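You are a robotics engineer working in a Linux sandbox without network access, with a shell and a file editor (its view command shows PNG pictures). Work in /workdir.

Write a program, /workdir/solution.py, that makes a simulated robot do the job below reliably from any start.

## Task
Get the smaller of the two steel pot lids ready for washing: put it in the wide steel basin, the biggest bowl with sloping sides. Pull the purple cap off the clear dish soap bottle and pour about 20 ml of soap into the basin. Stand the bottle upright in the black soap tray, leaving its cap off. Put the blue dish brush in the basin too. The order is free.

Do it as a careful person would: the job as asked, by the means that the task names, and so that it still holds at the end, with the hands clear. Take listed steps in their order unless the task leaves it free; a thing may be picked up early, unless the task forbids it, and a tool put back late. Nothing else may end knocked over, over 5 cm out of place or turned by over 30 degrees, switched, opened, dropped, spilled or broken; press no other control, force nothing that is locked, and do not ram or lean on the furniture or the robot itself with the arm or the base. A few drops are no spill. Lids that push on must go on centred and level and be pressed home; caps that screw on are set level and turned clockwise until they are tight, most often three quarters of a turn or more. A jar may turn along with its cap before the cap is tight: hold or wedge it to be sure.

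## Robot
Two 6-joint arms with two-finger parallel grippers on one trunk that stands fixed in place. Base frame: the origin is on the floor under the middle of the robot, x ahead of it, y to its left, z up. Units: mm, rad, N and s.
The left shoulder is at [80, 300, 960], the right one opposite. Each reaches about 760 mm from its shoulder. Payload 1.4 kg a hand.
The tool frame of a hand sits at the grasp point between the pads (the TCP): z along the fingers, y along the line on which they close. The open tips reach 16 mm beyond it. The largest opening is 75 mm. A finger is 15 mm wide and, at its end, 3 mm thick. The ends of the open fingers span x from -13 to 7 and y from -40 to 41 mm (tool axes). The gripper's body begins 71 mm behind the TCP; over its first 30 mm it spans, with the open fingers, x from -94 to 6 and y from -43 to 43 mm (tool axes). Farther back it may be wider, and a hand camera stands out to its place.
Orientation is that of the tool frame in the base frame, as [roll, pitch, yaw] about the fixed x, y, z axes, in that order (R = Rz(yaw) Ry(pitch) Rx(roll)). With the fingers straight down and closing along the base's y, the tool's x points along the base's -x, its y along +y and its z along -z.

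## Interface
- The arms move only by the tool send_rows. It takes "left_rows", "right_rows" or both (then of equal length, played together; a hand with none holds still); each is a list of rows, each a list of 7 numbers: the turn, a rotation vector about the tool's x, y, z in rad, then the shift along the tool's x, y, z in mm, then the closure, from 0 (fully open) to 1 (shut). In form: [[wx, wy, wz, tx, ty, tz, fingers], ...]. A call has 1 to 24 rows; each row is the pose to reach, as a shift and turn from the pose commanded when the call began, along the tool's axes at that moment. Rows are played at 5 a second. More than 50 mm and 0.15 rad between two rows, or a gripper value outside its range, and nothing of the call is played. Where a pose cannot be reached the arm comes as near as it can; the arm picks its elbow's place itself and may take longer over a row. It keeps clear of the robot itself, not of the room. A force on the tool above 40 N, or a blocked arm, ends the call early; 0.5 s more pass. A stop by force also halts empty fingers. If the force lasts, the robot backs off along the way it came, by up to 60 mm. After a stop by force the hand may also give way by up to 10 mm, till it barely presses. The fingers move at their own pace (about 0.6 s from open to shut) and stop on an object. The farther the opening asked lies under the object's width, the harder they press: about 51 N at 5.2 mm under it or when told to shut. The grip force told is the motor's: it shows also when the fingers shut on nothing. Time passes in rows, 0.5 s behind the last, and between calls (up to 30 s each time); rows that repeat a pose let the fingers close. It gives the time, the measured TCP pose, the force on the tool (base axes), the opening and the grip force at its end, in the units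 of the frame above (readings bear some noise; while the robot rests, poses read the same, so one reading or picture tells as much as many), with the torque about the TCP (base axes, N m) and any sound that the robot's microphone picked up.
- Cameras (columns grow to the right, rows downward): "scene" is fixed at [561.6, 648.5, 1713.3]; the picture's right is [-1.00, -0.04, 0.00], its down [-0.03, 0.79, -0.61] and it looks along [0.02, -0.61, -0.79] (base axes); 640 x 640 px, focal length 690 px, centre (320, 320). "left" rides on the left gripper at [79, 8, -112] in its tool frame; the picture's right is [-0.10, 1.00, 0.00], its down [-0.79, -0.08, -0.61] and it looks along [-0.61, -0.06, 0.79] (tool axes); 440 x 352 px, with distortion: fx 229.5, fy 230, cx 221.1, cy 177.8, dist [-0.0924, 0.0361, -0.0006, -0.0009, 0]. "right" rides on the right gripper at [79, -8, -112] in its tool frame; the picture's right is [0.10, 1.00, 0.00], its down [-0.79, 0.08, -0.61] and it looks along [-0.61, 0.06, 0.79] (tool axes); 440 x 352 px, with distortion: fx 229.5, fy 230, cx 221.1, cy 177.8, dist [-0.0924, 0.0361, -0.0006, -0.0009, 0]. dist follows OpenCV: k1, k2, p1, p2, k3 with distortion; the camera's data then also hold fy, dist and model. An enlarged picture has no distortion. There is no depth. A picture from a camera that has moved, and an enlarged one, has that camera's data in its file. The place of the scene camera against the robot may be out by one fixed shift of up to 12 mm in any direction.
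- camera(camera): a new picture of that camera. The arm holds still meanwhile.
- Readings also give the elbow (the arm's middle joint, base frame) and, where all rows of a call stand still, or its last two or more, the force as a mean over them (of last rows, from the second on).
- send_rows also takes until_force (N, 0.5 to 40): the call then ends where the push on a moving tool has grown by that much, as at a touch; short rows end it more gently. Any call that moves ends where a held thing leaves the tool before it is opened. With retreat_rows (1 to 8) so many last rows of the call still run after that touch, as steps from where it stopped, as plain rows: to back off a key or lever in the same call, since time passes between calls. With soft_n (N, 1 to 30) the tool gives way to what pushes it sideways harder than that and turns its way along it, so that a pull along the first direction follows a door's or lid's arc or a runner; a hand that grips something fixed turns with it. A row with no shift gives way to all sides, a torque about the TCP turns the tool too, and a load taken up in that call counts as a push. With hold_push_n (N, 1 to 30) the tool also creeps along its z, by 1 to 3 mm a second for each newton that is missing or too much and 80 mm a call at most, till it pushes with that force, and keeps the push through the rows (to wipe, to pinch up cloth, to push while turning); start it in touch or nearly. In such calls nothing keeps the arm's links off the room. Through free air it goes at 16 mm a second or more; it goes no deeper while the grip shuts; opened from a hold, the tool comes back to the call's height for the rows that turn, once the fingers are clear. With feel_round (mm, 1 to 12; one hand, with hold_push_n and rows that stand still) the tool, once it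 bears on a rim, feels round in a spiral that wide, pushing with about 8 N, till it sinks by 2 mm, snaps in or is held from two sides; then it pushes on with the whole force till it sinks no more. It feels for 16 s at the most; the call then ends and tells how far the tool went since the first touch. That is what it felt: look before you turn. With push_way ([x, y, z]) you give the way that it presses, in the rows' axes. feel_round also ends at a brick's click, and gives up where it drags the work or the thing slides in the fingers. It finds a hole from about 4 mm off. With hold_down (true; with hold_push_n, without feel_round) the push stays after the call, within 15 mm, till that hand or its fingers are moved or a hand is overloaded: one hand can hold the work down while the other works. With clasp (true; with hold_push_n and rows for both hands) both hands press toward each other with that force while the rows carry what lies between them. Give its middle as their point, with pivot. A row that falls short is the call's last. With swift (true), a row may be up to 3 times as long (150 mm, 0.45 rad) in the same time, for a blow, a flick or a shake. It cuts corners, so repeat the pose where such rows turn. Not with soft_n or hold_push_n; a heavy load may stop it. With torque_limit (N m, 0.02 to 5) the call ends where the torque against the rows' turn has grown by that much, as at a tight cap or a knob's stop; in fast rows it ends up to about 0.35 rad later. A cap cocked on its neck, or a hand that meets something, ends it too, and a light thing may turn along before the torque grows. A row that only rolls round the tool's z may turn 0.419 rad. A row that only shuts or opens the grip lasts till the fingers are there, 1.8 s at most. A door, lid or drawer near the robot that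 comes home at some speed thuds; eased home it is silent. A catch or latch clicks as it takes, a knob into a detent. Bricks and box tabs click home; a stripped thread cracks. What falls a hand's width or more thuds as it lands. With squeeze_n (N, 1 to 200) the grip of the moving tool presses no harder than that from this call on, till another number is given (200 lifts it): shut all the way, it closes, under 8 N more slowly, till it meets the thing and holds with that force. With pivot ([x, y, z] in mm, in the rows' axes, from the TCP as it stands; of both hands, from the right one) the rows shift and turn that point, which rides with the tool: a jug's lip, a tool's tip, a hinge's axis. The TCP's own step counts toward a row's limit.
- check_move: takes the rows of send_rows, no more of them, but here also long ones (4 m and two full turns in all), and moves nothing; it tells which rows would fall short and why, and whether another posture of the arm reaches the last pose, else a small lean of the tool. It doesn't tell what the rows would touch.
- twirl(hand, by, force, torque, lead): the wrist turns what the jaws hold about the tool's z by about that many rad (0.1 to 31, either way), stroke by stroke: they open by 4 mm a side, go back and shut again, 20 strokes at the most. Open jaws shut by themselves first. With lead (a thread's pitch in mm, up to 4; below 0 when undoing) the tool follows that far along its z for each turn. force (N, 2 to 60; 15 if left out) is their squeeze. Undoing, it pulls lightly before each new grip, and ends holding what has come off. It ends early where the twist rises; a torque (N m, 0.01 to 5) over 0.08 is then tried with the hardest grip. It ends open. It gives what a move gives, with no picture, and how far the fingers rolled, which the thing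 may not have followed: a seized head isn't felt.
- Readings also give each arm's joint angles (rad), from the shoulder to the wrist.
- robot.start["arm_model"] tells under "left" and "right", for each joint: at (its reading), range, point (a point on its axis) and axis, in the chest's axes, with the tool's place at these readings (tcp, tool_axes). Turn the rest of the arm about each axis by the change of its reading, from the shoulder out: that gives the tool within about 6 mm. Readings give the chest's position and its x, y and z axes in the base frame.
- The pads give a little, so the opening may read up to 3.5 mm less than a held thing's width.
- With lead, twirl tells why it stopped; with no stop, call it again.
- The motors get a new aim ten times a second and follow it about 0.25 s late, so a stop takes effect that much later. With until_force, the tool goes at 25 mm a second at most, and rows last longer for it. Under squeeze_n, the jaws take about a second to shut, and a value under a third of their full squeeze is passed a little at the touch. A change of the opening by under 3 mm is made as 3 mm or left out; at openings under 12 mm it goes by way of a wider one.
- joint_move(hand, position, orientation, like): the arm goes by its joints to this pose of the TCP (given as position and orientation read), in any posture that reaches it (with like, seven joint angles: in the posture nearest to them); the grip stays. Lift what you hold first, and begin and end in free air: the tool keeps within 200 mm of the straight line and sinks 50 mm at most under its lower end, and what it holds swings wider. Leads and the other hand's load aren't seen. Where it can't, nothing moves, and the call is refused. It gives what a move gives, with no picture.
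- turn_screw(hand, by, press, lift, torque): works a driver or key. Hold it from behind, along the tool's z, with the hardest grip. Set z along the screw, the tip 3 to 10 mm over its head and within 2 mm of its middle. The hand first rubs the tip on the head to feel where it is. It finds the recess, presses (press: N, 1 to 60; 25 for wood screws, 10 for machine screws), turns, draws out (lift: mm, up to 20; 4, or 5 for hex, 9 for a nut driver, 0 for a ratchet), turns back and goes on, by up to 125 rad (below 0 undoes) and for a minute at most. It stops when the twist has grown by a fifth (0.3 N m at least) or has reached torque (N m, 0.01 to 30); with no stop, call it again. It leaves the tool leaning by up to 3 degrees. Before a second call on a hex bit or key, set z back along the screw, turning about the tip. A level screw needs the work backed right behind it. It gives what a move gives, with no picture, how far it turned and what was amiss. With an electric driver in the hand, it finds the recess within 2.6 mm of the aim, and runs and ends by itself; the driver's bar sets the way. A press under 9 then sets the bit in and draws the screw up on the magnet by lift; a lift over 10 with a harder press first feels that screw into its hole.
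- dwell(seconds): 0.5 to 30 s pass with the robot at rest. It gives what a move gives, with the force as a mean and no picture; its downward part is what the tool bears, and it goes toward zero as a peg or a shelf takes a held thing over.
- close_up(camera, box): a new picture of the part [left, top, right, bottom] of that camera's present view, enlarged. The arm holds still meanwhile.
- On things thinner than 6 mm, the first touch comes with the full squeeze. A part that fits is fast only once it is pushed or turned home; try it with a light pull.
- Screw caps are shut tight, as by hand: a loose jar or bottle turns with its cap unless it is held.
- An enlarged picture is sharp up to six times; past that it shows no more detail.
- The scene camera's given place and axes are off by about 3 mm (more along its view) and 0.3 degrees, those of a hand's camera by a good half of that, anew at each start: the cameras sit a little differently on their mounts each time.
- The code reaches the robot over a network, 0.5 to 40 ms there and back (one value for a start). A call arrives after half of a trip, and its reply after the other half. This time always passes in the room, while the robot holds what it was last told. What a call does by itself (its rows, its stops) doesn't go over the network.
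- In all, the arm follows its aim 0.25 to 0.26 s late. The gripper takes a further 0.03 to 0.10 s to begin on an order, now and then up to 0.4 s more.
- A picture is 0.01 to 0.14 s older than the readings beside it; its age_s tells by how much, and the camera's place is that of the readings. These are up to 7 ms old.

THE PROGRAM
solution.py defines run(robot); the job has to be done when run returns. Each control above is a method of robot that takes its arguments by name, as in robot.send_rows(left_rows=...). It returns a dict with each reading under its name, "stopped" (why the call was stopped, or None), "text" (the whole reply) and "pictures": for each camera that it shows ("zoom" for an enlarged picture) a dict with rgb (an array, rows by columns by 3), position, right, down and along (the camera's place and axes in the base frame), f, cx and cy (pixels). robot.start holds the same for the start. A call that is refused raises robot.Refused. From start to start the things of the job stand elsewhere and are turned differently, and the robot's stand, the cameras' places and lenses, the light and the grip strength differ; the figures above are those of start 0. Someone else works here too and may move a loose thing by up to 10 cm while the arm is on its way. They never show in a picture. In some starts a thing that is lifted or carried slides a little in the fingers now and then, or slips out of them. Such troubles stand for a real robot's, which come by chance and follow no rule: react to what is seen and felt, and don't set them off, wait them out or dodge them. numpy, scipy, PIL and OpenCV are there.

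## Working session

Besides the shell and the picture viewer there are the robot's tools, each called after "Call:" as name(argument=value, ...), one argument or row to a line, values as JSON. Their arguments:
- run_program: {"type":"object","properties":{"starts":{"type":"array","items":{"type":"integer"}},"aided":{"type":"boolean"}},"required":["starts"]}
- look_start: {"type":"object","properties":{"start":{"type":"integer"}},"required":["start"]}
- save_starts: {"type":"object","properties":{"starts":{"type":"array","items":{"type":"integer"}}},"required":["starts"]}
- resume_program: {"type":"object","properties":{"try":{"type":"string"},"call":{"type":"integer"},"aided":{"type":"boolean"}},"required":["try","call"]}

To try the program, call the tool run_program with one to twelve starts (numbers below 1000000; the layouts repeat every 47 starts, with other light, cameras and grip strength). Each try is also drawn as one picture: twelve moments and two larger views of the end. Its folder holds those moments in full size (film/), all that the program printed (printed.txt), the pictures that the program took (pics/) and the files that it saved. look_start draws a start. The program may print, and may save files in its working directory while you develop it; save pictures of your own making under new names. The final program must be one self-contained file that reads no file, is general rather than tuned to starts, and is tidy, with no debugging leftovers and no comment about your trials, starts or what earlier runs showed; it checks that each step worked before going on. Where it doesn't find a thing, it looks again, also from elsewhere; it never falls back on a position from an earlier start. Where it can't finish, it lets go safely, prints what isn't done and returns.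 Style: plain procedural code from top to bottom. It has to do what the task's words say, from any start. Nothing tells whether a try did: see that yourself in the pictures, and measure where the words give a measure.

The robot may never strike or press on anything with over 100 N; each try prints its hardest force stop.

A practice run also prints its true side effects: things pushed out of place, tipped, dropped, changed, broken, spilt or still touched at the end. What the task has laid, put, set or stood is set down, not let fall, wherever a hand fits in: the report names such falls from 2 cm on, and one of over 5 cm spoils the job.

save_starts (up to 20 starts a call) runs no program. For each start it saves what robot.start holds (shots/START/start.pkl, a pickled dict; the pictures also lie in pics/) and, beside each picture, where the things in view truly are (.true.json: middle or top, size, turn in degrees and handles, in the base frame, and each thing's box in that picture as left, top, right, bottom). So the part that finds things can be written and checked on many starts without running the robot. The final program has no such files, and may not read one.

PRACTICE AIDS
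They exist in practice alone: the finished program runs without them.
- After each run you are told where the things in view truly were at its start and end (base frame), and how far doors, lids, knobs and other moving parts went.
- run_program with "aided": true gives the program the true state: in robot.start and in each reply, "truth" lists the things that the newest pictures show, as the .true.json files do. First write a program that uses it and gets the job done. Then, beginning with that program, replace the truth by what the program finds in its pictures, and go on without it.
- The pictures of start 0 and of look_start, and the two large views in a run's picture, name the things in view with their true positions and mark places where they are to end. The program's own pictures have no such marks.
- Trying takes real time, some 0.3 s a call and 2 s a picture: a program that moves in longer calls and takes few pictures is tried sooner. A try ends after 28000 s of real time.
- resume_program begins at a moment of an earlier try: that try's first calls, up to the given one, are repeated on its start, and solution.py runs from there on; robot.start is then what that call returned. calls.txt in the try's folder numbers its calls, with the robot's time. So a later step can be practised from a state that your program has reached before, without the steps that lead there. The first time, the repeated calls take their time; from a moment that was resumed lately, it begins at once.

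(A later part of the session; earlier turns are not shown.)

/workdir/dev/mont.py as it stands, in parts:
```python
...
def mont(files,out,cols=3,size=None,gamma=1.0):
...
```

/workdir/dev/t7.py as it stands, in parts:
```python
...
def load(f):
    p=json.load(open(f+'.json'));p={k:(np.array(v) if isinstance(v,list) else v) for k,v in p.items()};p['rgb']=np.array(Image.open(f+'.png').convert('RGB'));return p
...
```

```bash
cd /workdir; ls; ls dev src runs
```

```text
dev
pics
runs
shots
solution.py
src
start0
view
dev:
e1.py
e2.py
e3.py
e4.py
e5.py
ev1.py
lib0.py
mont.py
reg.py
t1.py
t2.py
t3.py
t4.py
t5.py
t6.py
t7.py
tab.py

runs:
002_start1
005_start15
005_start3
006_start0
006_start15
006_start5
007_start0
008_start0
009_start5
010_start0
011_start0

src:
a_head.py
b_vision.py
```

```bash
cd /workdir; cat src/a_head.py; cat src/b_vision.py
```

```text
"""Soap into the steel basin, the open bottle into the tray, the small lid and the brush into the basin."""
from types import SimpleNamespace

import cv2
import numpy as np
from scipy.spatial.transform import Rotation

# Sizes in mm. Heights are in the base frame.
COUNTER = 860
RIM_HEIGHT, RIM_RADIUS, FLOOR_HEIGHT = COUNTER + 91, 128, COUNTER + 5
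KNOB_HEIGHT, LID_RADIUS = COUNTER + 48, 83
CAP_HEIGHT = COUNTER + 155
HEAD_HEIGHT = COUNTER + 29
TRAY_HEIGHT, PAD_HEIGHT = COUNTER + 34, COUNTER + 16
WORK_AREA = np.array([[470.0, -520.0], [900.0, 640.0]])
UP = np.array([0.0, 0.0, 1.0])
SIDE = {"left": 1, "right": -1}


class Trouble(Exception):
    """A step cannot go on."""


# ---------------------------------------------------------------- geometry

def turn(vector):
    return Rotation.from_rotvec(vector).as_matrix()


def turn_vector(matrix):
    return Rotation.from_matrix(matrix).as_rotvec()


def spin(yaw):
    return turn(np.radians(yaw) * UP)


def heading(vector):
    return np.degrees(np.arctan2(vector[1], vector[0]))


def wrap(angle, period=360):
    return (angle + period / 2) % period - period / 2


def unit(vector):
    return vector / np.linalg.norm(vector)


def gap(a, b):
    """Distance in plan view."""
    return np.linalg.norm((np.asarray(a) - b)[..., :2], axis=-1)


def pose(point, axes):
    result = np.eye(4)
    result[:3, :3], result[:3, 3] = axes, point
    return result


def aim(yaw, tilt, roll=0):
    """Tool axes with the fingers heading to yaw, tilted up from straight down, and rolled (degrees)."""
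    return spin(yaw) @ turn([0, -np.radians(tilt), 0]) @ np.diag([-1.0, 1.0, -1.0]) @ spin(roll)


def to_base(frame, points):
    return np.asarray(points) @ frame[:3, :3].T + frame[:3, 3]


def to_frame(frame, points):
    return (np.asarray(points) - frame[:3, 3]) @ frame[:3, :3]


def raised(frame, by):
    return pose(frame[:3, 3] + by * UP, frame[:3, :3])


def backed(frame, by):
    return pose(frame[:3, 3] - by * frame[:3, 2], frame[:3, :3])


def holding(point, axes, in_tool):
    """The tool pose that brings a point riding with the tool to this place."""
    return pose(point - axes @ in_tool, axes)


def bearing(hand, point):
    return heading(point - np.array([60, 300 * SIDE[hand], 0]))


def slack(hand, frame):
    """How far a tool pose lies inside the arm's reach (mm) and the wrist's ranges (degrees)."""
    wrist = to_base(frame, [-44, 0, -166.5]) - [60, 300 * SIDE[hand], 960]
    into_plane = spin(-heading(wrist))
    wrist, axes = into_plane @ wrist, into_plane @ frame[:3, :3]
    fingers = axes[:, 2]
    tilt = np.arctan2(fingers[0], -fingers[2])
    out, up = wrist[0] - 20 - 74 * np.sin(tilt), wrist[2] + 74 * np.cos(tilt)
    stretch = np.hypot(out, up)
    forearm = np.arctan2(up, out) - np.arccos(min(1, (stretch ** 2 + 252.3 ** 2 - 264 ** 2) / (2 * stretch * 252.3)))
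    unrolled = np.array([-np.cos(tilt), 0, -np.sin(tilt)])
    roll = np.arctan2(np.cross(unrolled, axes[:, 0]) @ fingers, unrolled @ axes[:, 0])
    angles = np.degrees([1.329 + forearm - tilt, np.arcsin(fingers[1]), roll])
    return min(516 - stretch, *(np.array([88, 88, 118]) - np.abs(angles)))


# ---------------------------------------------------------------- shapes: lists of convex parts

def ring(rx, ry, z, power=2.0):
    a = np.linspace(0, 2 * np.pi, 32, endpoint=False)
    x, y = (np.sign(w) * np.abs(w) ** (2 / power) for w in (np.cos(a), np.sin(a)))
    return np.c_[rx * x, ry * y, np.full(32, z)]


def loft(rings):
    return [np.vstack(pair) for pair in zip(rings, rings[1:])]


def lathe(profile):
    return loft([ring(r, r, z) for r, z in profile])


def turned(shape, axes):
    return [part @ axes.T for part in shape]


KNOB = lathe([(16, -23), (16.5, -20), (10.3, -14), (10.3, -9), (14, -5.5), (19.8, -3), (19.8, 1.5), (17, 4), (8, 5)])
CAP = lathe([(13.5, -16), (13.5, 11), (12.5, 12)])
# The brush lies along +x from the middle of its head: x, half width, half thickness, z.
BRUSH_SPINE = np.array([[5, 9, 5, 4], [25, 9.5, 6, 4.5], [50, 9.5, 6.5, 3], [75, 10.5, 7, -0.5], [100, 11.5, 7.5, -6],
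                        [135, 13, 8, -13], [165, 13.5, 8, -17], [205, 13, 7, -21], [218, 10, 5.5, -22], [225, 3, 2, -22]])
HANDLE = loft([ring(w, t, 0)[:, [2, 0, 1]] + [x, 0, z] for x, w, t, z in BRUSH_SPINE])
HEAD = lathe([(22, -7), (24, -4), (24, 1), (20, 5), (10, 7)])
BRUSH = HEAD + HANDLE
TRAY_RIM = np.array([[-157, -65], [-147, -8], [-135, 32], [-110, 66], [-60, 91], [0, 100], [60, 87], [100, 64], [141, 26],
                     [159, -63], [142, -75], [70, -95], [0, -101], [-70, -96], [-140, -79]], float)
TRAY = [np.c_[TRAY_RIM, np.zeros(len(TRAY_RIM))]]
PAD = loft([ring(37.5, 45, z, 20) for z in (-10, 0)])


# ---------------------------------------------------------------- pictures

def project(pic, points):
    d = np.asarray(points, float) - pic["position"]
    depth = np.maximum(d @ pic["along"], 1e-3)
    x, y = np.clip(d @ pic["right"] / depth, -3, 3), np.clip(d @ pic["down"] / depth, -3, 3)
    if "dist" in pic:
        k1, k2, p1, p2, k3 = pic["dist"]
        r = x * x + y * y
        s = 1 + r * (k1 + r * (k2 + r * k3))
        x, y = x * s + 2 * p1 * x * y + p2 * (r + 2 * x * x), y * s + p1 * (r + 2 * y * y) + 2 * p2 * x * y
    return np.stack([pic["cx"] + pic["f"] * x, pic["cy"] + pic.get("fy", pic["f"]) * y], -1)


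def at_height(pic, point, z):
    """Where the line of sight through a point meets a level plane."""
    ray = point - pic["position"]
    return pic["position"] + ray * (z - pic["position"][2]) / ray[..., 2:]


def blur(image, sigma):
    return cv2.GaussianBlur(image, (0, 0), sigma)


def sample(pic, points, step):
    """The log colours that a picture shows at a grid of points, step mm apart; NaN outside of it."""
    pixels = project(pic, points).astype(np.float32)
    per_step = step * pic["f"] / np.linalg.norm(points.mean((0, 1)) - pic["position"])
    image = blur(pic["rgb"].astype(np.float32), max(0.5, 0.45 * per_step))
    return np.log(8 + cv2.remap(image, pixels[..., 0], pixels[..., 1], cv2.INTER_LINEAR, borderValue=(np.nan,) * 3))


def level_grid(corners, z, step):
    x, y = np.meshgrid(*(np.arange(lo, hi, step) for lo, hi in np.transpose(corners)))
    return np.dstack([x, y, np.full(x.shape, z)])


def ramp(value, low, high):
    return np.clip((value - low) / (high - low), 0, 1)


def purple(colour):
    r, g, b = np.moveaxis(colour, -1, 0)
    return ramp(np.minimum(r - g, b - g), 0.08, 0.34)


def blue(colour):
    r, g, b = np.moveaxis(colour, -1, 0)
    return ramp(np.minimum(b - g, 0.6 * (b - r) - np.maximum(r - g, 0)), 0.12, 0.32)


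def dark(colour):
    return 1 - ramp(colour.mean(-1), 2.9, 4.7)


def light(colour):
    return ramp(colour.mean(-1), 2.6, 4.2)


def match(pic, shape, tint, guess, span, step, depths=(1.0,), band=6):
    """Lays a shape's outline over the tinted patch that fits it best within span of the guess.

    depths are the distances to try, as multiples of the guess's. Returns the shape's place and the fit, -1 to 1.
    """
    eye = pic["position"]
    distance, along = np.linalg.norm(guess - eye), unit(guess - eye)
    right = unit(np.cross(along, UP + 1e-3))
    down = np.cross(along, right)

    def flat(points):
        return (points - eye) @ np.c_[right, down] * (distance / step / ((points - eye) @ along))[:, None]

    nearest = flat(np.vstack(shape) + eye + min(depths) * (guess - eye))
    low, high = np.floor(nearest.min(0) - 2 * band).astype(int), np.ceil(nearest.max(0) + 2 * band).astype(int)
    play = int(span / step) + 2
    u, v = np.meshgrid(*(np.arange(a - play, b + play) * step for a, b in zip(low, high)))
    image = tint(sample(pic, guess + u[..., None] * right + v[..., None] * down, step))
    seen = np.isfinite(image).astype(np.float32)
    image = np.nan_to_num(image).astype(np.float32)
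    image = seen * (blur(image, 1) / (blur(seen, 1) + 1e-6) - blur(image, band) / (blur(seen, band) + 1e-6))
    fits, spots = [], []
    for depth in depths:
        mask = np.zeros(4 * (high - low)[::-1], np.uint8)
        for part in shape:
            corners = 4 * (flat(part + eye + depth * (guess - eye)) - low) + 1.5
            cv2.fillConvexPoly(mask, cv2.convexHull(np.round(16 * corners).astype(np.int32)), 255, cv2.LINE_8, 4)
        mask = cv2.resize(mask.astype(np.float32) / 255, None, fx=0.25, fy=0.25, interpolation=cv2.INTER_AREA)
        model = blur(mask, 1) - blur(mask, band)
        weight = blur(np.abs(model), band / 2)
        weight /= weight.max()
        common = cv2.matchTemplate(image, model * weight, cv2.TM_CCORR)
        power = cv2.matchTemplate(image ** 2 + 5e-4, weight, cv2.TM_CCORR)
        fit = common / np.sqrt(power * (model ** 2 * weight).sum())
        row, col = np.add(np.unravel_index(fit[1:-1, 1:-1].argmax(), np.subtract(fit.shape, 2)), 1)
        fits.append(fit[row, col])
        spots.append([col + summit(fit[row, col - 1:col + 2]), row + summit(fit[row - 1:row + 2, col])])
    best = int(np.argmax(fits))
    index = best + (summit(fits[best - 1:best + 2]) if 0 < best < len(fits) - 1 else 0)
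    depth, col, row = (np.interp(index, range(len(fits)), series) for series in (depths, *np.transpose(spots)))
    return eye + depth * (guess - eye + step * ((col - play) * right + (row - play) * down)), float(fits[best])


def summit(three):
    """Offset of a parabola's top from the middle one of three values."""
    a, b, c = three
    return float(np.clip((c - a) / (2 * max(2 * b - a - c, 1e-9)), -0.5, 0.5))


def peaks(score, grid, count, apart):
    score, found = np.nan_to_num(score, nan=-9), []
    for _ in range(count):
        index = np.unravel_index(score.argmax(), score.shape)
        found.append((grid[index], float(score[index])))
        score[gap(grid, grid[index]) < apart] = -9
    return found


def roundness(pic, grid, radii):
    """For each point of a level grid, how well the edges at these radii run round it."""
    step = grid[0, 1, 0] - grid[0, 0, 0]
    edge = int(max(radii) / step) + 4
    wide = level_grid([grid[0, 0, :2] - edge * step, grid[-1, -1, :2] + (edge + 0.5) * step], grid[0, 0, 2], step)
    dy, dx = np.nan_to_num(np.gradient(blur(sample(pic, wide, step).mean(-1), 0.7)))
    ways = [blur(w, 1.0) for w in (dx * dx - dy * dy, 2 * dx * dy, dx * dx + dy * dy)]
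    u, v = np.meshgrid(*[np.arange(-edge, edge + 1) * step] * 2)
    band = sum(np.exp(-0.5 * ((np.hypot(u, v) - r) / step) ** 2) for r in radii)
    angle = 2 * np.arctan2(v, u)
    return sum(cv2.matchTemplate((way / (ways[2] + 1e-3)).astype(np.float32),
                                 (band * wave / band.sum()).astype(np.float32), cv2.TM_CCORR)
               for way, wave in zip(ways, (np.cos(angle), np.sin(angle))))


def blobs(pic, tint, z, size):
    """A level grid over the work area, and how much a tinted patch of this size stands out at each point."""
    grid = level_grid(WORK_AREA, z, 3)
    image = tint(sample(pic, grid, 3))
    image = np.nan_to_num(image, nan=np.nanmedian(image) if np.isfinite(image).any() else 0)
    return grid, blur(image, size / 12) - blur(image, size / 4)


def best_match(pic, shape, tint, guesses, yaws, span, step):
    """The best of several guesses and turns of a shape at a known height: place, yaw and fit."""
    tries = []
    for guess in guesses:
        for yaw in yaws:
            place, fit = match(pic, turned(shape, spin(yaw)), tint, guess, span, step)
            tries.append(SimpleNamespace(at=at_height(pic, place, guess[2]), yaw=yaw, fit=fit))
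    return max(tries, key=lambda found: found.fit)


def best_turn(pic, shape, tint, guesses, yaws, span, step):
    rough = best_match(pic, shape, tint, guesses, yaws, span, 2 * step)
    return best_match(pic, shape, tint, [rough.at], rough.yaw + (yaws[1] - yaws[0]) * np.linspace(-0.6, 0.6, 7), 15, step)


# ---------------------------------------------------------------- finding things from afar

def spot_basin(pic):
    grid = level_grid(WORK_AREA, RIM_HEIGHT, 2)
    at, fit = peaks(roundness(pic, grid, [RIM_RADIUS - 2, RIM_RADIUS]), grid, 1, 0)[0]
    return SimpleNamespace(at=at, yaw=0, fit=fit)


def spot_lid(pic):
    grid = level_grid(WORK_AREA, COUNTER + 6, 2)
    tries = []
    for at, rings in peaks(roundness(pic, grid, [68, 75, 82]), grid, 4, 40):
        found = best_match(pic, KNOB, dark, [np.r_[at[:2], KNOB_HEIGHT]], [0], 14, 1.5)
        found.parts = rings, found.fit
        found.fit = np.sqrt(max(rings, 0) * max(found.fit, 0))
        tries.append(found)
    return max(tries, key=lambda found: found.fit)


def spot_cap(pic, z=CAP_HEIGHT):
    grid, score = blobs(pic, purple, z, 30)
    return best_match(pic, CAP, purple, [at for at, _ in peaks(score, grid, 5, 30)], [0], 20, 1.2)


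def spot_brush(pic):
    grid, score = blobs(pic, blue, HEAD_HEIGHT, 40)
    return best_turn(pic, BRUSH, blue, [peaks(score, grid, 1, 0)[0][0]], np.arange(-180, 180, 10), 230, 2)


def spot_tray(pic):
    grid, score = blobs(pic, dark, TRAY_HEIGHT, 200)
    return best_turn(pic, TRAY, dark, [at for at, _ in peaks(score, grid, 3, 150)], np.arange(-180, 180, 15), 120, 3)


def spot_pad(pic, tray):
    return best_turn(pic, PAD, light, [np.r_[tray.at[:2], PAD_HEIGHT]], np.arange(-90, 90, 15), 70, 1.5)
```

```bash
cd /workdir; cat dev/lib0.py; cat dev/ev1.py; cat dev/mont.py
```

```text
import numpy as np, cv2, pickle, time
from scipy.spatial.transform import Rotation as Rot
def rotv(v): return Rot.from_rotvec(v).as_matrix()
def vec(R): return Rot.from_matrix(R).as_rotvec()
def pose(p,R):
    T=np.eye(4);T[:3,:3]=R;T[:3,3]=p;return T
def aim(yaw,tilt,roll=0):
    y,t,r=np.radians([yaw,tilt,roll])
    return rotv([0,0,y])@rotv([0,-t,0])@np.diag([-1.,1,-1])@rotv([0,0,r])
def read(o,h):
    return pose(o[h+'_position'],Rot.from_euler('xyz',o[h+'_orientation']).as_matrix())
def fk(m,q,chest=(0,0,960)):
    T=np.eye(4)
    for a,p,w,qq in zip(m['at'],m['point'],m['axis'],q):
        R=rotv(np.array(w)*(qq-a));p=np.array(p)
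        T=T@pose(p-R@p,R)
    T=T@pose(m['tcp'],np.array(m['tool_axes']).T)
    T[:3,3]+=chest
    return T
def ik(h,T):
    """returns stretch (mm from shoulder to wrist), wrist pitch, wrist yaw, roll (deg)"""
    s=1 if h=='left' else -1
    W=T[:3,:3]@[-44,0,-166.5]+T[:3,3]-[60,300*s,960]
    a=np.arctan2(W[1],W[0]);A=rotv([0,0,-a]);W=A@W;R=A@T[:3,:3]
    z=R[:,2];side=np.arcsin(z[1]);t=np.arctan2(z[0],-z[2])
    w=W-74*np.array([np.sin(t),0,-np.cos(t)])-[20,0,0]
    d=np.hypot(w[0],w[2])
    c=np.clip((d*d+252.3**2-264**2)/(2*d*252.3),-1,1)
    fore=np.arctan2(w[2],w[0])-np.arccos(c)
    pitch=1.053+(fore+np.radians(15.83))-t
    x0=np.array([-np.cos(t),0,-np.sin(t)])
    roll=np.arctan2(np.cross(x0,R[:,0])@z,x0@R[:,0])
    return d,np.degrees(pitch),np.degrees(side),np.degrees(roll)
def margin(h,T):
    d,p,s,r=ik(h,T)
    return min(516-d,88-abs(p),88-abs(s),118-abs(r))
class S: pass
def note(o):
    if 'left_position' in o: S.o=o
    S.log.append({k:v for k,v in o.items() if k!='text'})
    return o
def init(robot):
    S.robot=robot;S.log=[];note(robot.start);S.grip={'left':0,'right':0};S.cmd={h:read(robot.start,h) for h in S.grip}
def save(): pickle.dump(S.log,open('log.pkl','wb'))
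def rows_to(A,B,g,step=30,turn=0.1,ease=True):
    D=np.linalg.inv(A)@B;w=vec(D[:3,:3]);t=D[:3,3]
    n=int(np.ceil(max(np.linalg.norm(t)/step,np.linalg.norm(w)/turn,1)))
    return [np.r_[w*k/n,t*k/n,g] for k in range(1,n+1)]
def move(h,T,step=30,turn=0.1,**kw):
    while True:
        rows=rows_to(read(S.o,h),T,S.grip[h],step,turn)
        o=note(S.robot.send_rows(**{h+'_rows':[list(map(float,r)) for r in rows[:24]]},**kw))
        r=rows[:24][-1];S.cmd[h]=S.cmd[h]@pose(r[3:6],rotv(r[:3]));S.log[-1]['_cmd']=dict(S.cmd);S.log[-1]['_h']=h
        if o['stopped']: print('STOP',o['stopped'])
        if len(rows)<=24 or o['stopped']: return o
def grip(h,g,n=5,**kw):
    S.grip[h]=g
    return note(S.robot.send_rows(**{h+'_rows':[[0,0,0,0,0,0,g]]*n},**kw))
def cam(c):
    o=S.robot.camera(camera=c);o['_o']={k:v for k,v in S.o.items() if k not in('pictures','text')};note(o);return o['pictures'][c]
def zoom(c,box):
    o=S.robot.close_up(camera=c,box=[int(x) for x in box]);o['_cam']=c;o['_o']={k:v for k,v in S.o.items() if k not in('pictures','text')};note(o);return o['pictures']['zoom']
def project(p,P):
    d=np.array(P,float)-p['position'];z=d@p['along']
    x=d@p['right']/z;y=d@p['down']/z
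    if 'dist' in p:
        k1,k2,p1,p2,k3=p['dist'];r=x*x+y*y;f=1+r*(k1+r*(k2+r*k3))
        x,y=x*f+2*p1*x*y+p2*(r+2*x*x),y*f+p1*(r+2*y*y)+2*p2*x*y
    return np.stack([p['cx']+p['f']*x,p['cy']+p.get('fy',p['f'])*y],-1)
def err(h,T):
    A=read(S.o,h);return (A[:3,3]-T[:3,3]).round(1),np.degrees(vec(A[:3,:3]@T[:3,:3].T)).round(1)
import sys,pickle,json,time
exec(open('src/a_head.py').read()+open('src/b_vision.py').read())
np.set_printoptions(suppress=True,linewidth=200)
for i in eval(sys.argv[1]):
    s=pickle.load(open(f'shots/{i}/start.pkl','rb'));p=s['pictures']['scene']
    T={t['name']:t for t in json.load(open(f'shots/{i}/pics/000_scene.true.json'))['things']}
    t0=time.time();out=[]
    def rep(f,n,off=0):
        out.append('%4d %4d y%4d %.2f'%(*(f.at[:2]-T[n]['centre'][:2]-np.array([off,0])),f.yaw,f.fit))
    rep(spot_basin(p),'steel basin');l=spot_lid(p);rep(l,'small steel lid');out[-1]+='(%.2f %.2f)'%l.parts
    rep(spot_cap(p),'bottle cap');rep(spot_brush(p),'dish brush',-100);t=spot_tray(p);rep(t,'soap tray');rep(spot_pad(p,t),'scouring pad')
    print('%2d'%i,'|'.join(out),'%.1fs'%(time.time()-t0))
import sys
from PIL import Image, ImageDraw
import numpy as np
def mont(files,out,cols=3,size=None,gamma=1.0):
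    ims=[Image.open(f).convert('RGB') if isinstance(f,str) else Image.fromarray(f) for f in files]
    if size: ims=[i.resize((size,int(size*i.height/i.width)),Image.LANCZOS) for i in ims]
    w=max(i.width for i in ims);h=max(i.height for i in ims)
    rows=(len(ims)+cols-1)//cols
    m=Image.new('RGB',(w*cols,h*rows))
    for k,i in enumerate(ims):
        if gamma!=1: i=Image.fromarray((255*(np.array(i)/255.)**gamma).astype('uint8'))
        if isinstance(files[k],str): ImageDraw.Draw(i).text((3,3),'/'.join(files[k].split('/')[-3:]),fill=(255,255,0))
        m.paste(i,((k%cols)*w,(k//cols)*h))
    m.save(out)
if __name__=='__main__':
    mont(sys.argv[5:],sys.argv[1],int(sys.argv[2]),int(sys.argv[3]) or None,float(sys.argv[4]))
```

View /workdir/start0/pics/000_scene.png

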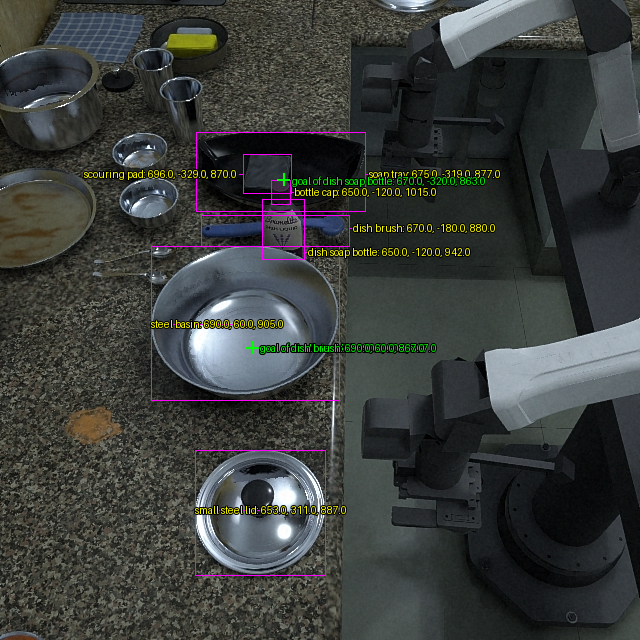

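```bash
cd /workdir; cat dev/e4.py; cat dev/e5.py; python3 -c "
import json
d=json.load(open('shots/0/pics/000_scene.true.json'))
for t in d['things']: print(t)
print({k:v for k,v in d.items() if k!='things'})
"; cat runs/008_start0/calls.txt | head -50
```

```text
def run(robot):
    init(robot)
    rng=np.random.default_rng(1)
    for h,y in [('left',300),('right',-300)]:
        move(h,pose([430,y,980],aim(0,15)))
        move(h,pose([500,y,1080],aim(0,50)))
        for k in range(22):
            G=pose([620+rng.uniform(-60,60),y+rng.uniform(-60,60),1080+rng.uniform(-40,40)],aim(rng.uniform(-10,10),70+rng.uniform(-8,8),rng.uniform(-8,8)))
            move(h,G,step=30 if k%2 else 10)
            if k%4==0:
                note(robot.dwell(seconds=2));S.log[-1]['_cmd']=dict(S.cmd);S.log[-1]['_h']=h;S.log[-1]['_dw']=1
    save()
def run(robot):
    init(robot);S.grip={'left':1,'right':1}
    h='right';bas=np.array([690,60,905.])
    upT=aim(0,68).T@[0,0,1]
    def at(roll,t=90):
        R=aim(15,t,-roll);return R
    M=np.array([bas[0]-15,bas[1]-15,990]);P=M-74*(at(105)@upT)+[0,0,10]
    Up=pose(P+[-20,0,70],aim(15,68))
    A=read(S.o,h);A[2,3]=1090;move(h,A)
    move(h,Up,step=20);move(h,Up)
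    p=cam('scene');zoom(h,[140,0,300,128])
    u,v=project(p,[690,60,865])
    for roll,wait in [(99,1),(102,3),(105,3),(108,3),(112,3),(116,6)]:
        move(h,pose(P+[0,0,40],at(70)));move(h,pose(P,at(90)));move(h,pose(P,at(roll)))
        for k in range(3):
            note(robot.dwell(seconds=wait))
            zoom('scene',[u-80,v-100,u+80,v+60])
        o=S.log[-1]
        print(roll,S.o['time_s'],[ (t['centre'],t['tilt']) for t in o['truth'] if t['name']=='dish soap bottle'],'read tilt %.1f'%np.degrees(np.arccos(read(S.o,h)[2,:3]@upT)))
        move(h,pose(P+[0,0,40],at(70)));move(h,Up,step=20);zoom(h,[140,0,300,128]);note(robot.dwell(seconds=8));zoom(h,[140,0,300,128])
        zoom('scene',[u-80,v-100,u+80,v+60])
    save()
{'name': 'small steel lid', 'centre': [653.0, 311.0, 887.0], 'size': [166.0, 166.0, 53.0], 'yaw': -163.0, 'tilt': 0, 'foot_top_z': [860.0, 913.0], 'handles': [[653.0, 311.0, 906.0]], 'box': [195, 450, 325, 575]}
{'name': 'steel basin', 'centre': [690.0, 60.0, 905.0], 'size': [260.0, 253.0, 91.0], 'yaw': -180.0, 'tilt': 0, 'foot_top_z': [860.0, 951.0], 'box': [151, 246, 339, 400]}
{'name': 'dish soap bottle', 'centre': [650.0, -120.0, 942.0], 'size': [63.0, 42.0, 164.0], 'yaw': 180.0, 'tilt': 0, 'foot_top_z': [860.0, 1024.0], 'box': [262, 199, 304, 259]}
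{'name': 'black soap tray', 'top': [670.0, -320.0, 863.0], 'size': [200.0, 120.0], 'yaw': 180.0}
{'name': 'dish brush', 'centre': [670.0, -180.0, 880.0], 'size': [250.0, 50.0, 39.0], 'yaw': -180.0, 'tilt': 0, 'foot_top_z': [860.0, 899.0], 'handles': [[735.0, -179.0, 873.0]], 'box': [201, 215, 349, 246]}
{'name': 'soap tray', 'centre': [675.0, -319.0, 877.0], 'size': [318.0, 203.0, 34.0], 'yaw': 180.0, 'tilt': 0, 'foot_top_z': [860.0, 894.0], 'box': [196, 132, 365, 211]}
{'name': 'scouring pad', 'centre': [696.0, -329.0, 870.0], 'corners': [[731.0, -376.0, 870.0], [736.0, -286.0, 870.0], [661.0, -282.0, 870.0], [656.0, -372.0, 870.0]], 'top_z': 876.0, 'box': [243, 154, 291, 193]}
{'name': 'bottle cap', 'centre': [650.0, -120.0, 1015.0], 'size': [27.0, 27.0, 24.0], 'yaw': 180.0, 'tilt': 0, 'foot_top_z': [1003.0, 1027.0], 'box': [271, 180, 290, 204]}
{'time_s': 0.0}
1 1.4 s send_rows
2 3.9 s send_rows
3 5.0 s send_rows
4 5.7 s send_rows
5 5.7 s camera
6 7.5 s send_rows
7 7.5 s camera
8 10.4 s send_rows
9 10.4 s camera
10 12.0 s send_rows
11 12.0 s camera
12 12.0 s close_up
13 15.2 s send_rows
14 15.9 s send_rows
15 15.9 s camera
16 17.2 s send_rows
17 20.8 s send_rows
18 22.0 s send_rows
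19 22.7 s send_rows
20 22.7 s camera
21 24.4 s send_rows
22 24.5 s camera
23 24.5 s camera
24 27.4 s send_rows
25 27.4 s camera
26 28.6 s send_rows
27 29.5 s send_rows
28 30.6 s send_rows
29 31.7 s send_rows
30 32.8 s send_rows
31 34.0 s send_rows
32 34.0 s camera
33 34.0 s camera
34 34.0 s camera
35 35.6 s send_rows
36 38.7 s send_rows
```

```bash
cd /workdir; ls runs/011_start0/pics | grep png | tr '\n' ' '; cat runs/011_start0/printed.txt; python3 - <<'E'
import pickle,sys
sys.path.insert(0,'dev')
from mont import mont
L=pickle.load(open('runs/011_start0/log.pkl','rb'))
z=[(o.get('_cam'),o['pictures']['zoom']['rgb']) for o in L if 'pictures' in o and 'zoom' in o['pictures']]
print([c for c,_ in z])
sc=[r for c,r in z if c=='scene'];ri=[r for c,r in z if c=='right']
mont([sc[2],sc[6],sc[10],sc[14],ri[0],ri[4],ri[6],ri[8]],'view/a.png',4,330,0.8)
E
```

```text
049_scene.png 050_zoom.png 056_zoom.png 058_zoom.png 060_zoom.png 064_zoom.png 067_zoom.png 068_zoom.png 074_zoom.png 076_zoom.png 079_zoom.png 082_zoom.png 085_zoom.png 086_zoom.png 092_zoom.png 094_zoom.png 097_zoom.png 100_zoom.png 103_zoom.png 104_zoom.png 110_zoom.png 112_zoom.png 115_zoom.png 118_zoom.png 121_zoom.png 122_zoom.png 128_zoom.png 130_zoom.png 132_zoom.png 136_zoom.png 139_zoom.png 140_zoom.png 146_zoom.png 148_zoom.png 151_zoom.png 154_zoom.png 157_zoom.png 158_zoom.png 99 53.1 [([730.0, -26.0, 1010.0], 96)] read tilt 98.5
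102 81.4 [([730.0, -27.0, 1011.0], 99)] read tilt 101.4
105 109.3 [([730.0, -26.0, 1012.0], 102)] read tilt 104.3
108 137.8 [([730.0, -27.0, 1016.0], 104)] read tilt 106.6
112 166.1 [([730.0, -24.0, 1014.0], 108)] read tilt 110.5
116 204.0 [([728.0, -24.0, 1015.0], 112)] read tilt 114.3
['right', 'scene', 'scene', 'scene', 'right', 'right', 'scene', 'scene', 'scene', 'scene', 'right', 'right', 'scene', 'scene', 'scene', 'scene', 'right', 'right', 'scene', 'scene', 'scene', 'scene', 'right', 'right', 'scene', 'scene', 'scene', 'scene', 'right', 'right', 'scene', 'scene', 'scene', 'scene', 'right', 'right', 'scene']
```

View /workdir/view/a.png

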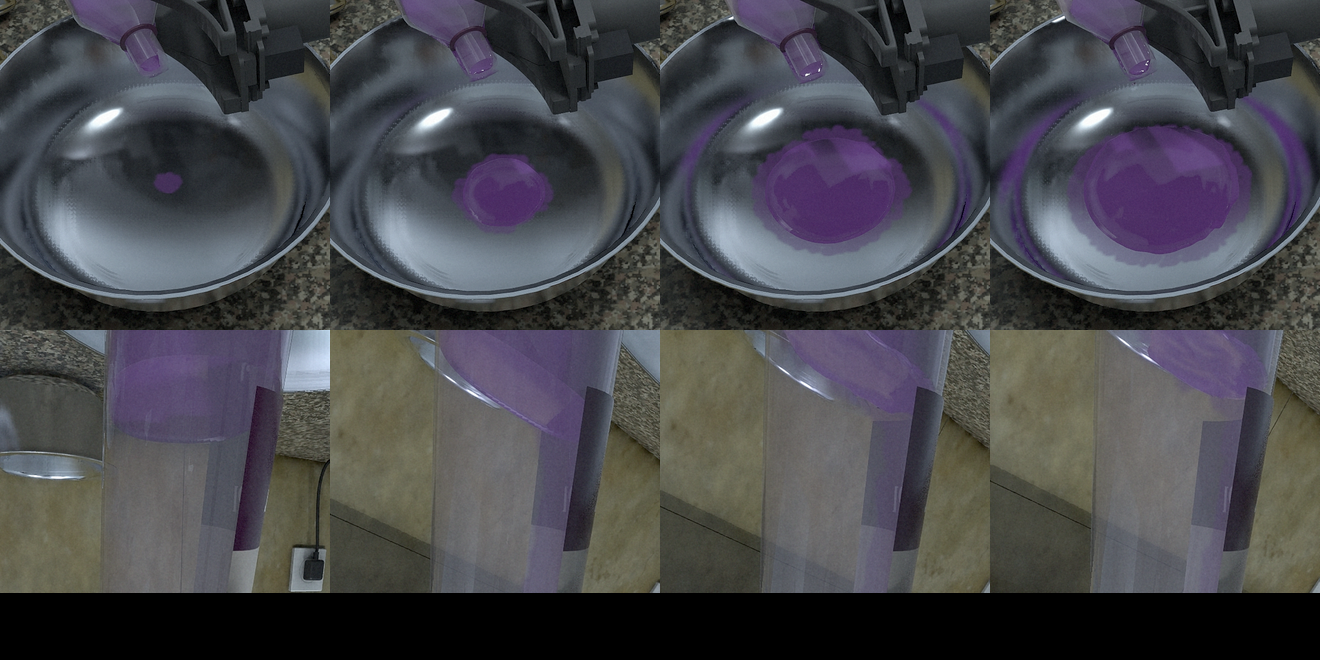

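```bash
cd /workdir; python3 - <<'E'
import json,pickle,numpy as np
for i in range(47):
    T={t['name']:t for t in json.load(open(f'shots/{i}/pics/000_scene.true.json'))['things']}
    s=pickle.load(open(f'shots/{i}/start.pkl','rb'))
    f=lambda n:'%4d %4d'%tuple(T[n]['centre'][:2])
    b=np.array(T['steel basin']['centre'][:2]);o=np.array(T['dish soap bottle']['centre'][:2])
    print('%2d basin'%i,f('steel basin'),'bot',f('dish soap bottle'),'%4d'%T['dish soap bottle']['yaw'],'d%3d'%np.linalg.norm(o-b),'lid',f('small steel lid'),'br',f('dish brush'),'%4d'%T['dish brush']['yaw'],'tray',f('soap tray'),'cam',np.round(s['pictures']['scene']['position']).astype(int))
E
```

```text
 0 basin  690   60 bot  650 -120  180 d184 lid  653  311 br  670 -180 -180 tray  675 -319 cam [ 562  648 1713]
 1 basin  640   60 bot  599 -101  179 d166 lid  671  386 br  620 -180 -180 tray  625 -319 cam [  95  740 1596]
 2 basin  690  110 bot  650  -70  180 d184 lid  641  351 br  670 -130 -180 tray  675 -269 cam [ 388 1066 1960]
 3 basin  740  110 bot  700  -70  180 d184 lid  772  392 br  720 -130 -180 tray  725 -269 cam [ 956 -686 1523]
 4 basin  740  110 bot  654  -61 -174 d191 lid  723  447 br  720 -130 -180 tray  725 -269 cam [ 634 1453 2176]
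 5 basin  690  110 bot  650  -70 -180 d184 lid  729  377 br  670 -130 -180 tray  675 -269 cam [ 239  708 1649]
 6 basin  640  110 bot  643  -64   -8 d174 lid  628  419 br  620 -130 -180 tray  625 -269 cam [ 412  839 1696]
 7 basin  690  160 bot  650  -20  180 d184 lid  723  396 br  670  -80 -180 tray  675 -219 cam [ 286  806 1704]
 8 basin  690  110 bot  592  -63 -171 d198 lid  697  457 br  670 -130 -180 tray  675 -269 cam [ 567  894 1655]
 9 basin  690  110 bot  650  -70  180 d184 lid  660  388 br  670 -130 -180 tray  675 -269 cam [ 544  786 1779]
10 basin  690   60 bot  607 -110 -160 d189 lid  645  393 br  670 -180 -180 tray  675 -319 cam [ 616  808 1718]
11 basin  673   83 bot  705 -111   89 d196 lid  682  379 br  670 -180 -180 tray  675 -319 cam [ 752 -771 1553]
12 basin  690  160 bot  657  -16  175 d179 lid  793  391 br  670  -80 -180 tray  675 -219 cam [  89  841 1971]
13 basin  740   60 bot  700 -120  180 d184 lid  810  334 br  720 -180 -180 tray  725 -319 cam [ 403  749 1646]
14 basin  640  110 bot  600  -70  180 d184 lid  682  385 br  620 -130 -180 tray  625 -269 cam [ 335 -720 1533]
15 basin  690   60 bot  648 -110   19 d175 lid  760  315 br  670 -180 -180 tray  675 -319 cam [ 836 -750 1568]
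16 basin  690  110 bot  633  -58    7 d177 lid  741  401 br  670 -130 -180 tray  675 -269 cam [ 505 -726 1546]
17 basin  690   60 bot  597 -112  167 d195 lid  745  323 br  670 -180 -180 tray  675 -319 cam [ 439  710 1716]
18 basin  690  110 bot  688  -62 -178 d172 lid  661  435 br  670 -130 -180 tray  675 -269 cam [ 414  906 1608]
19 basin  640  160 bot  600  -20  180 d184 lid  611  520 br  620  -80 -180 tray  625 -219 cam [ 893 -926 1720]
20 basin  690  110 bot  641  -64   12 d180 lid  777  367 br  670 -130 -180 tray  675 -269 cam [ 245  700 1670]
21 basin  690  160 bot  600   -5   -6 d187 lid  659  466 br  670  -80 -180 tray  675 -219 cam [ 515  944 1617]
22 basin  640  110 bot  657  -55   -9 d165 lid  618  408 br  620 -130 -180 tray  625 -269 cam [ 529  893 1613]
23 basin  690   60 bot  650 -120 -180 d184 lid  773  299 br  670 -180 -180 tray  675 -319 cam [ 757 -788 1533]
24 basin  720  179 bot  639  -59  -19 d251 lid  628  422 br  670 -130 -180 tray  675 -269 cam [1034 1064 1898]
25 basin  690  110 bot  628  -64 -167 d184 lid  785  341 br  670 -130 -180 tray  675 -269 cam [  74 1189 2174]
26 basin  640  110 bot  600  -70  180 d184 lid  672  404 br  620 -130 -180 tray  625 -269 cam [ 640 -712 1582]
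27 basin  740  110 bot  700  -70  180 d184 lid  712  361 br  720 -130 -180 tray  725 -269 cam [ 326  730 1646]
28 basin  690  110 bot  657  -60   15 d173 lid  699  423 br  670 -130 -180 tray  675 -269 cam [ 200 1082 1891]
29 basin  640   60 bot  590 -108    0 d175 lid  679  367 br  620 -180 -180 tray  625 -319 cam [ 895  748 1681]
30 basin  690  110 bot  623  -60  -18 d182 lid  727  367 br  670 -130 -180 tray  675 -269 cam [  901 -1015  1697]
31 basin  690  110 bot  696  -60  171 d170 lid  631  392 br  670 -130 -180 tray  675 -269 cam [ 399  800 1730]
32 basin  690  160 bot  650  -20  180 d184 lid  673  438 br  670  -80 -180 tray  675 -219 cam [ 462  886 1658]
33 basin  690   60 bot  708 -114 -167 d174 lid  657  422 br  670 -180 -180 tray  675 -319 cam [  53  649 1675]
34 basin  690  110 bot  650  -70  180 d184 lid  621  442 br  670 -130 -180 tray  675 -269 cam [  95  815 1548]
35 basin  755  154 bot  655  -43   10 d220 lid  680  432 br  720 -130 -180 tray  725 -269 cam [ 680  954 1585]
36 basin  690  110 bot  650  -70 -180 d184 lid  699  364 br  670 -130 -180 tray  675 -269 cam [1027  672 1619]
37 basin  740  110 bot  700  -70  180 d184 lid  785  397 br  720 -130 -180 tray  725 -269 cam [ 207 -636 2069]
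38 basin  712  102 bot  700  -70  180 d172 lid  691  456 br  720 -130 -180 tray  725 -269 cam [ 471 1132 1917]
39 basin  640  110 bot  600  -70  180 d184 lid  603  368 br  620 -130 -180 tray  625 -269 cam [ 448 1038 2004]
40 basin  690   60 bot  666 -118    0 d179 lid  657  339 br  680 -180  180 tray  675 -319 cam [ 430  888 1969]
41 basin  647  173 bot  609   -2  179 d179 lid  646  441 br  670  -80 -180 tray  675 -219 cam [ 628  803 1766]
42 basin  690   60 bot  650 -120  180 d184 lid  667  343 br  670 -180 -180 tray  675 -319 cam [ 217 1167 2255]
43 basin  690  110 bot  720  -70 -178 d182 lid  780  374 br  670 -130 -180 tray  675 -269 cam [ 650  755 1734]
44 basin  690  160 bot  674  -14   16 d174 lid  650  430 br  670  -80 -180 tray  675 -219 cam [ 399 1095 1959]
45 basin  690  110 bot  649  -64  -12 d178 lid  693  367 br  670 -130 -180 tray  675 -269 cam [ 770 -718 1563]
46 basin  640  110 bot  600  -70  180 d184 lid  659  410 br  620 -130 -180 tray  625 -269 cam [ 806 -992 1755]
```

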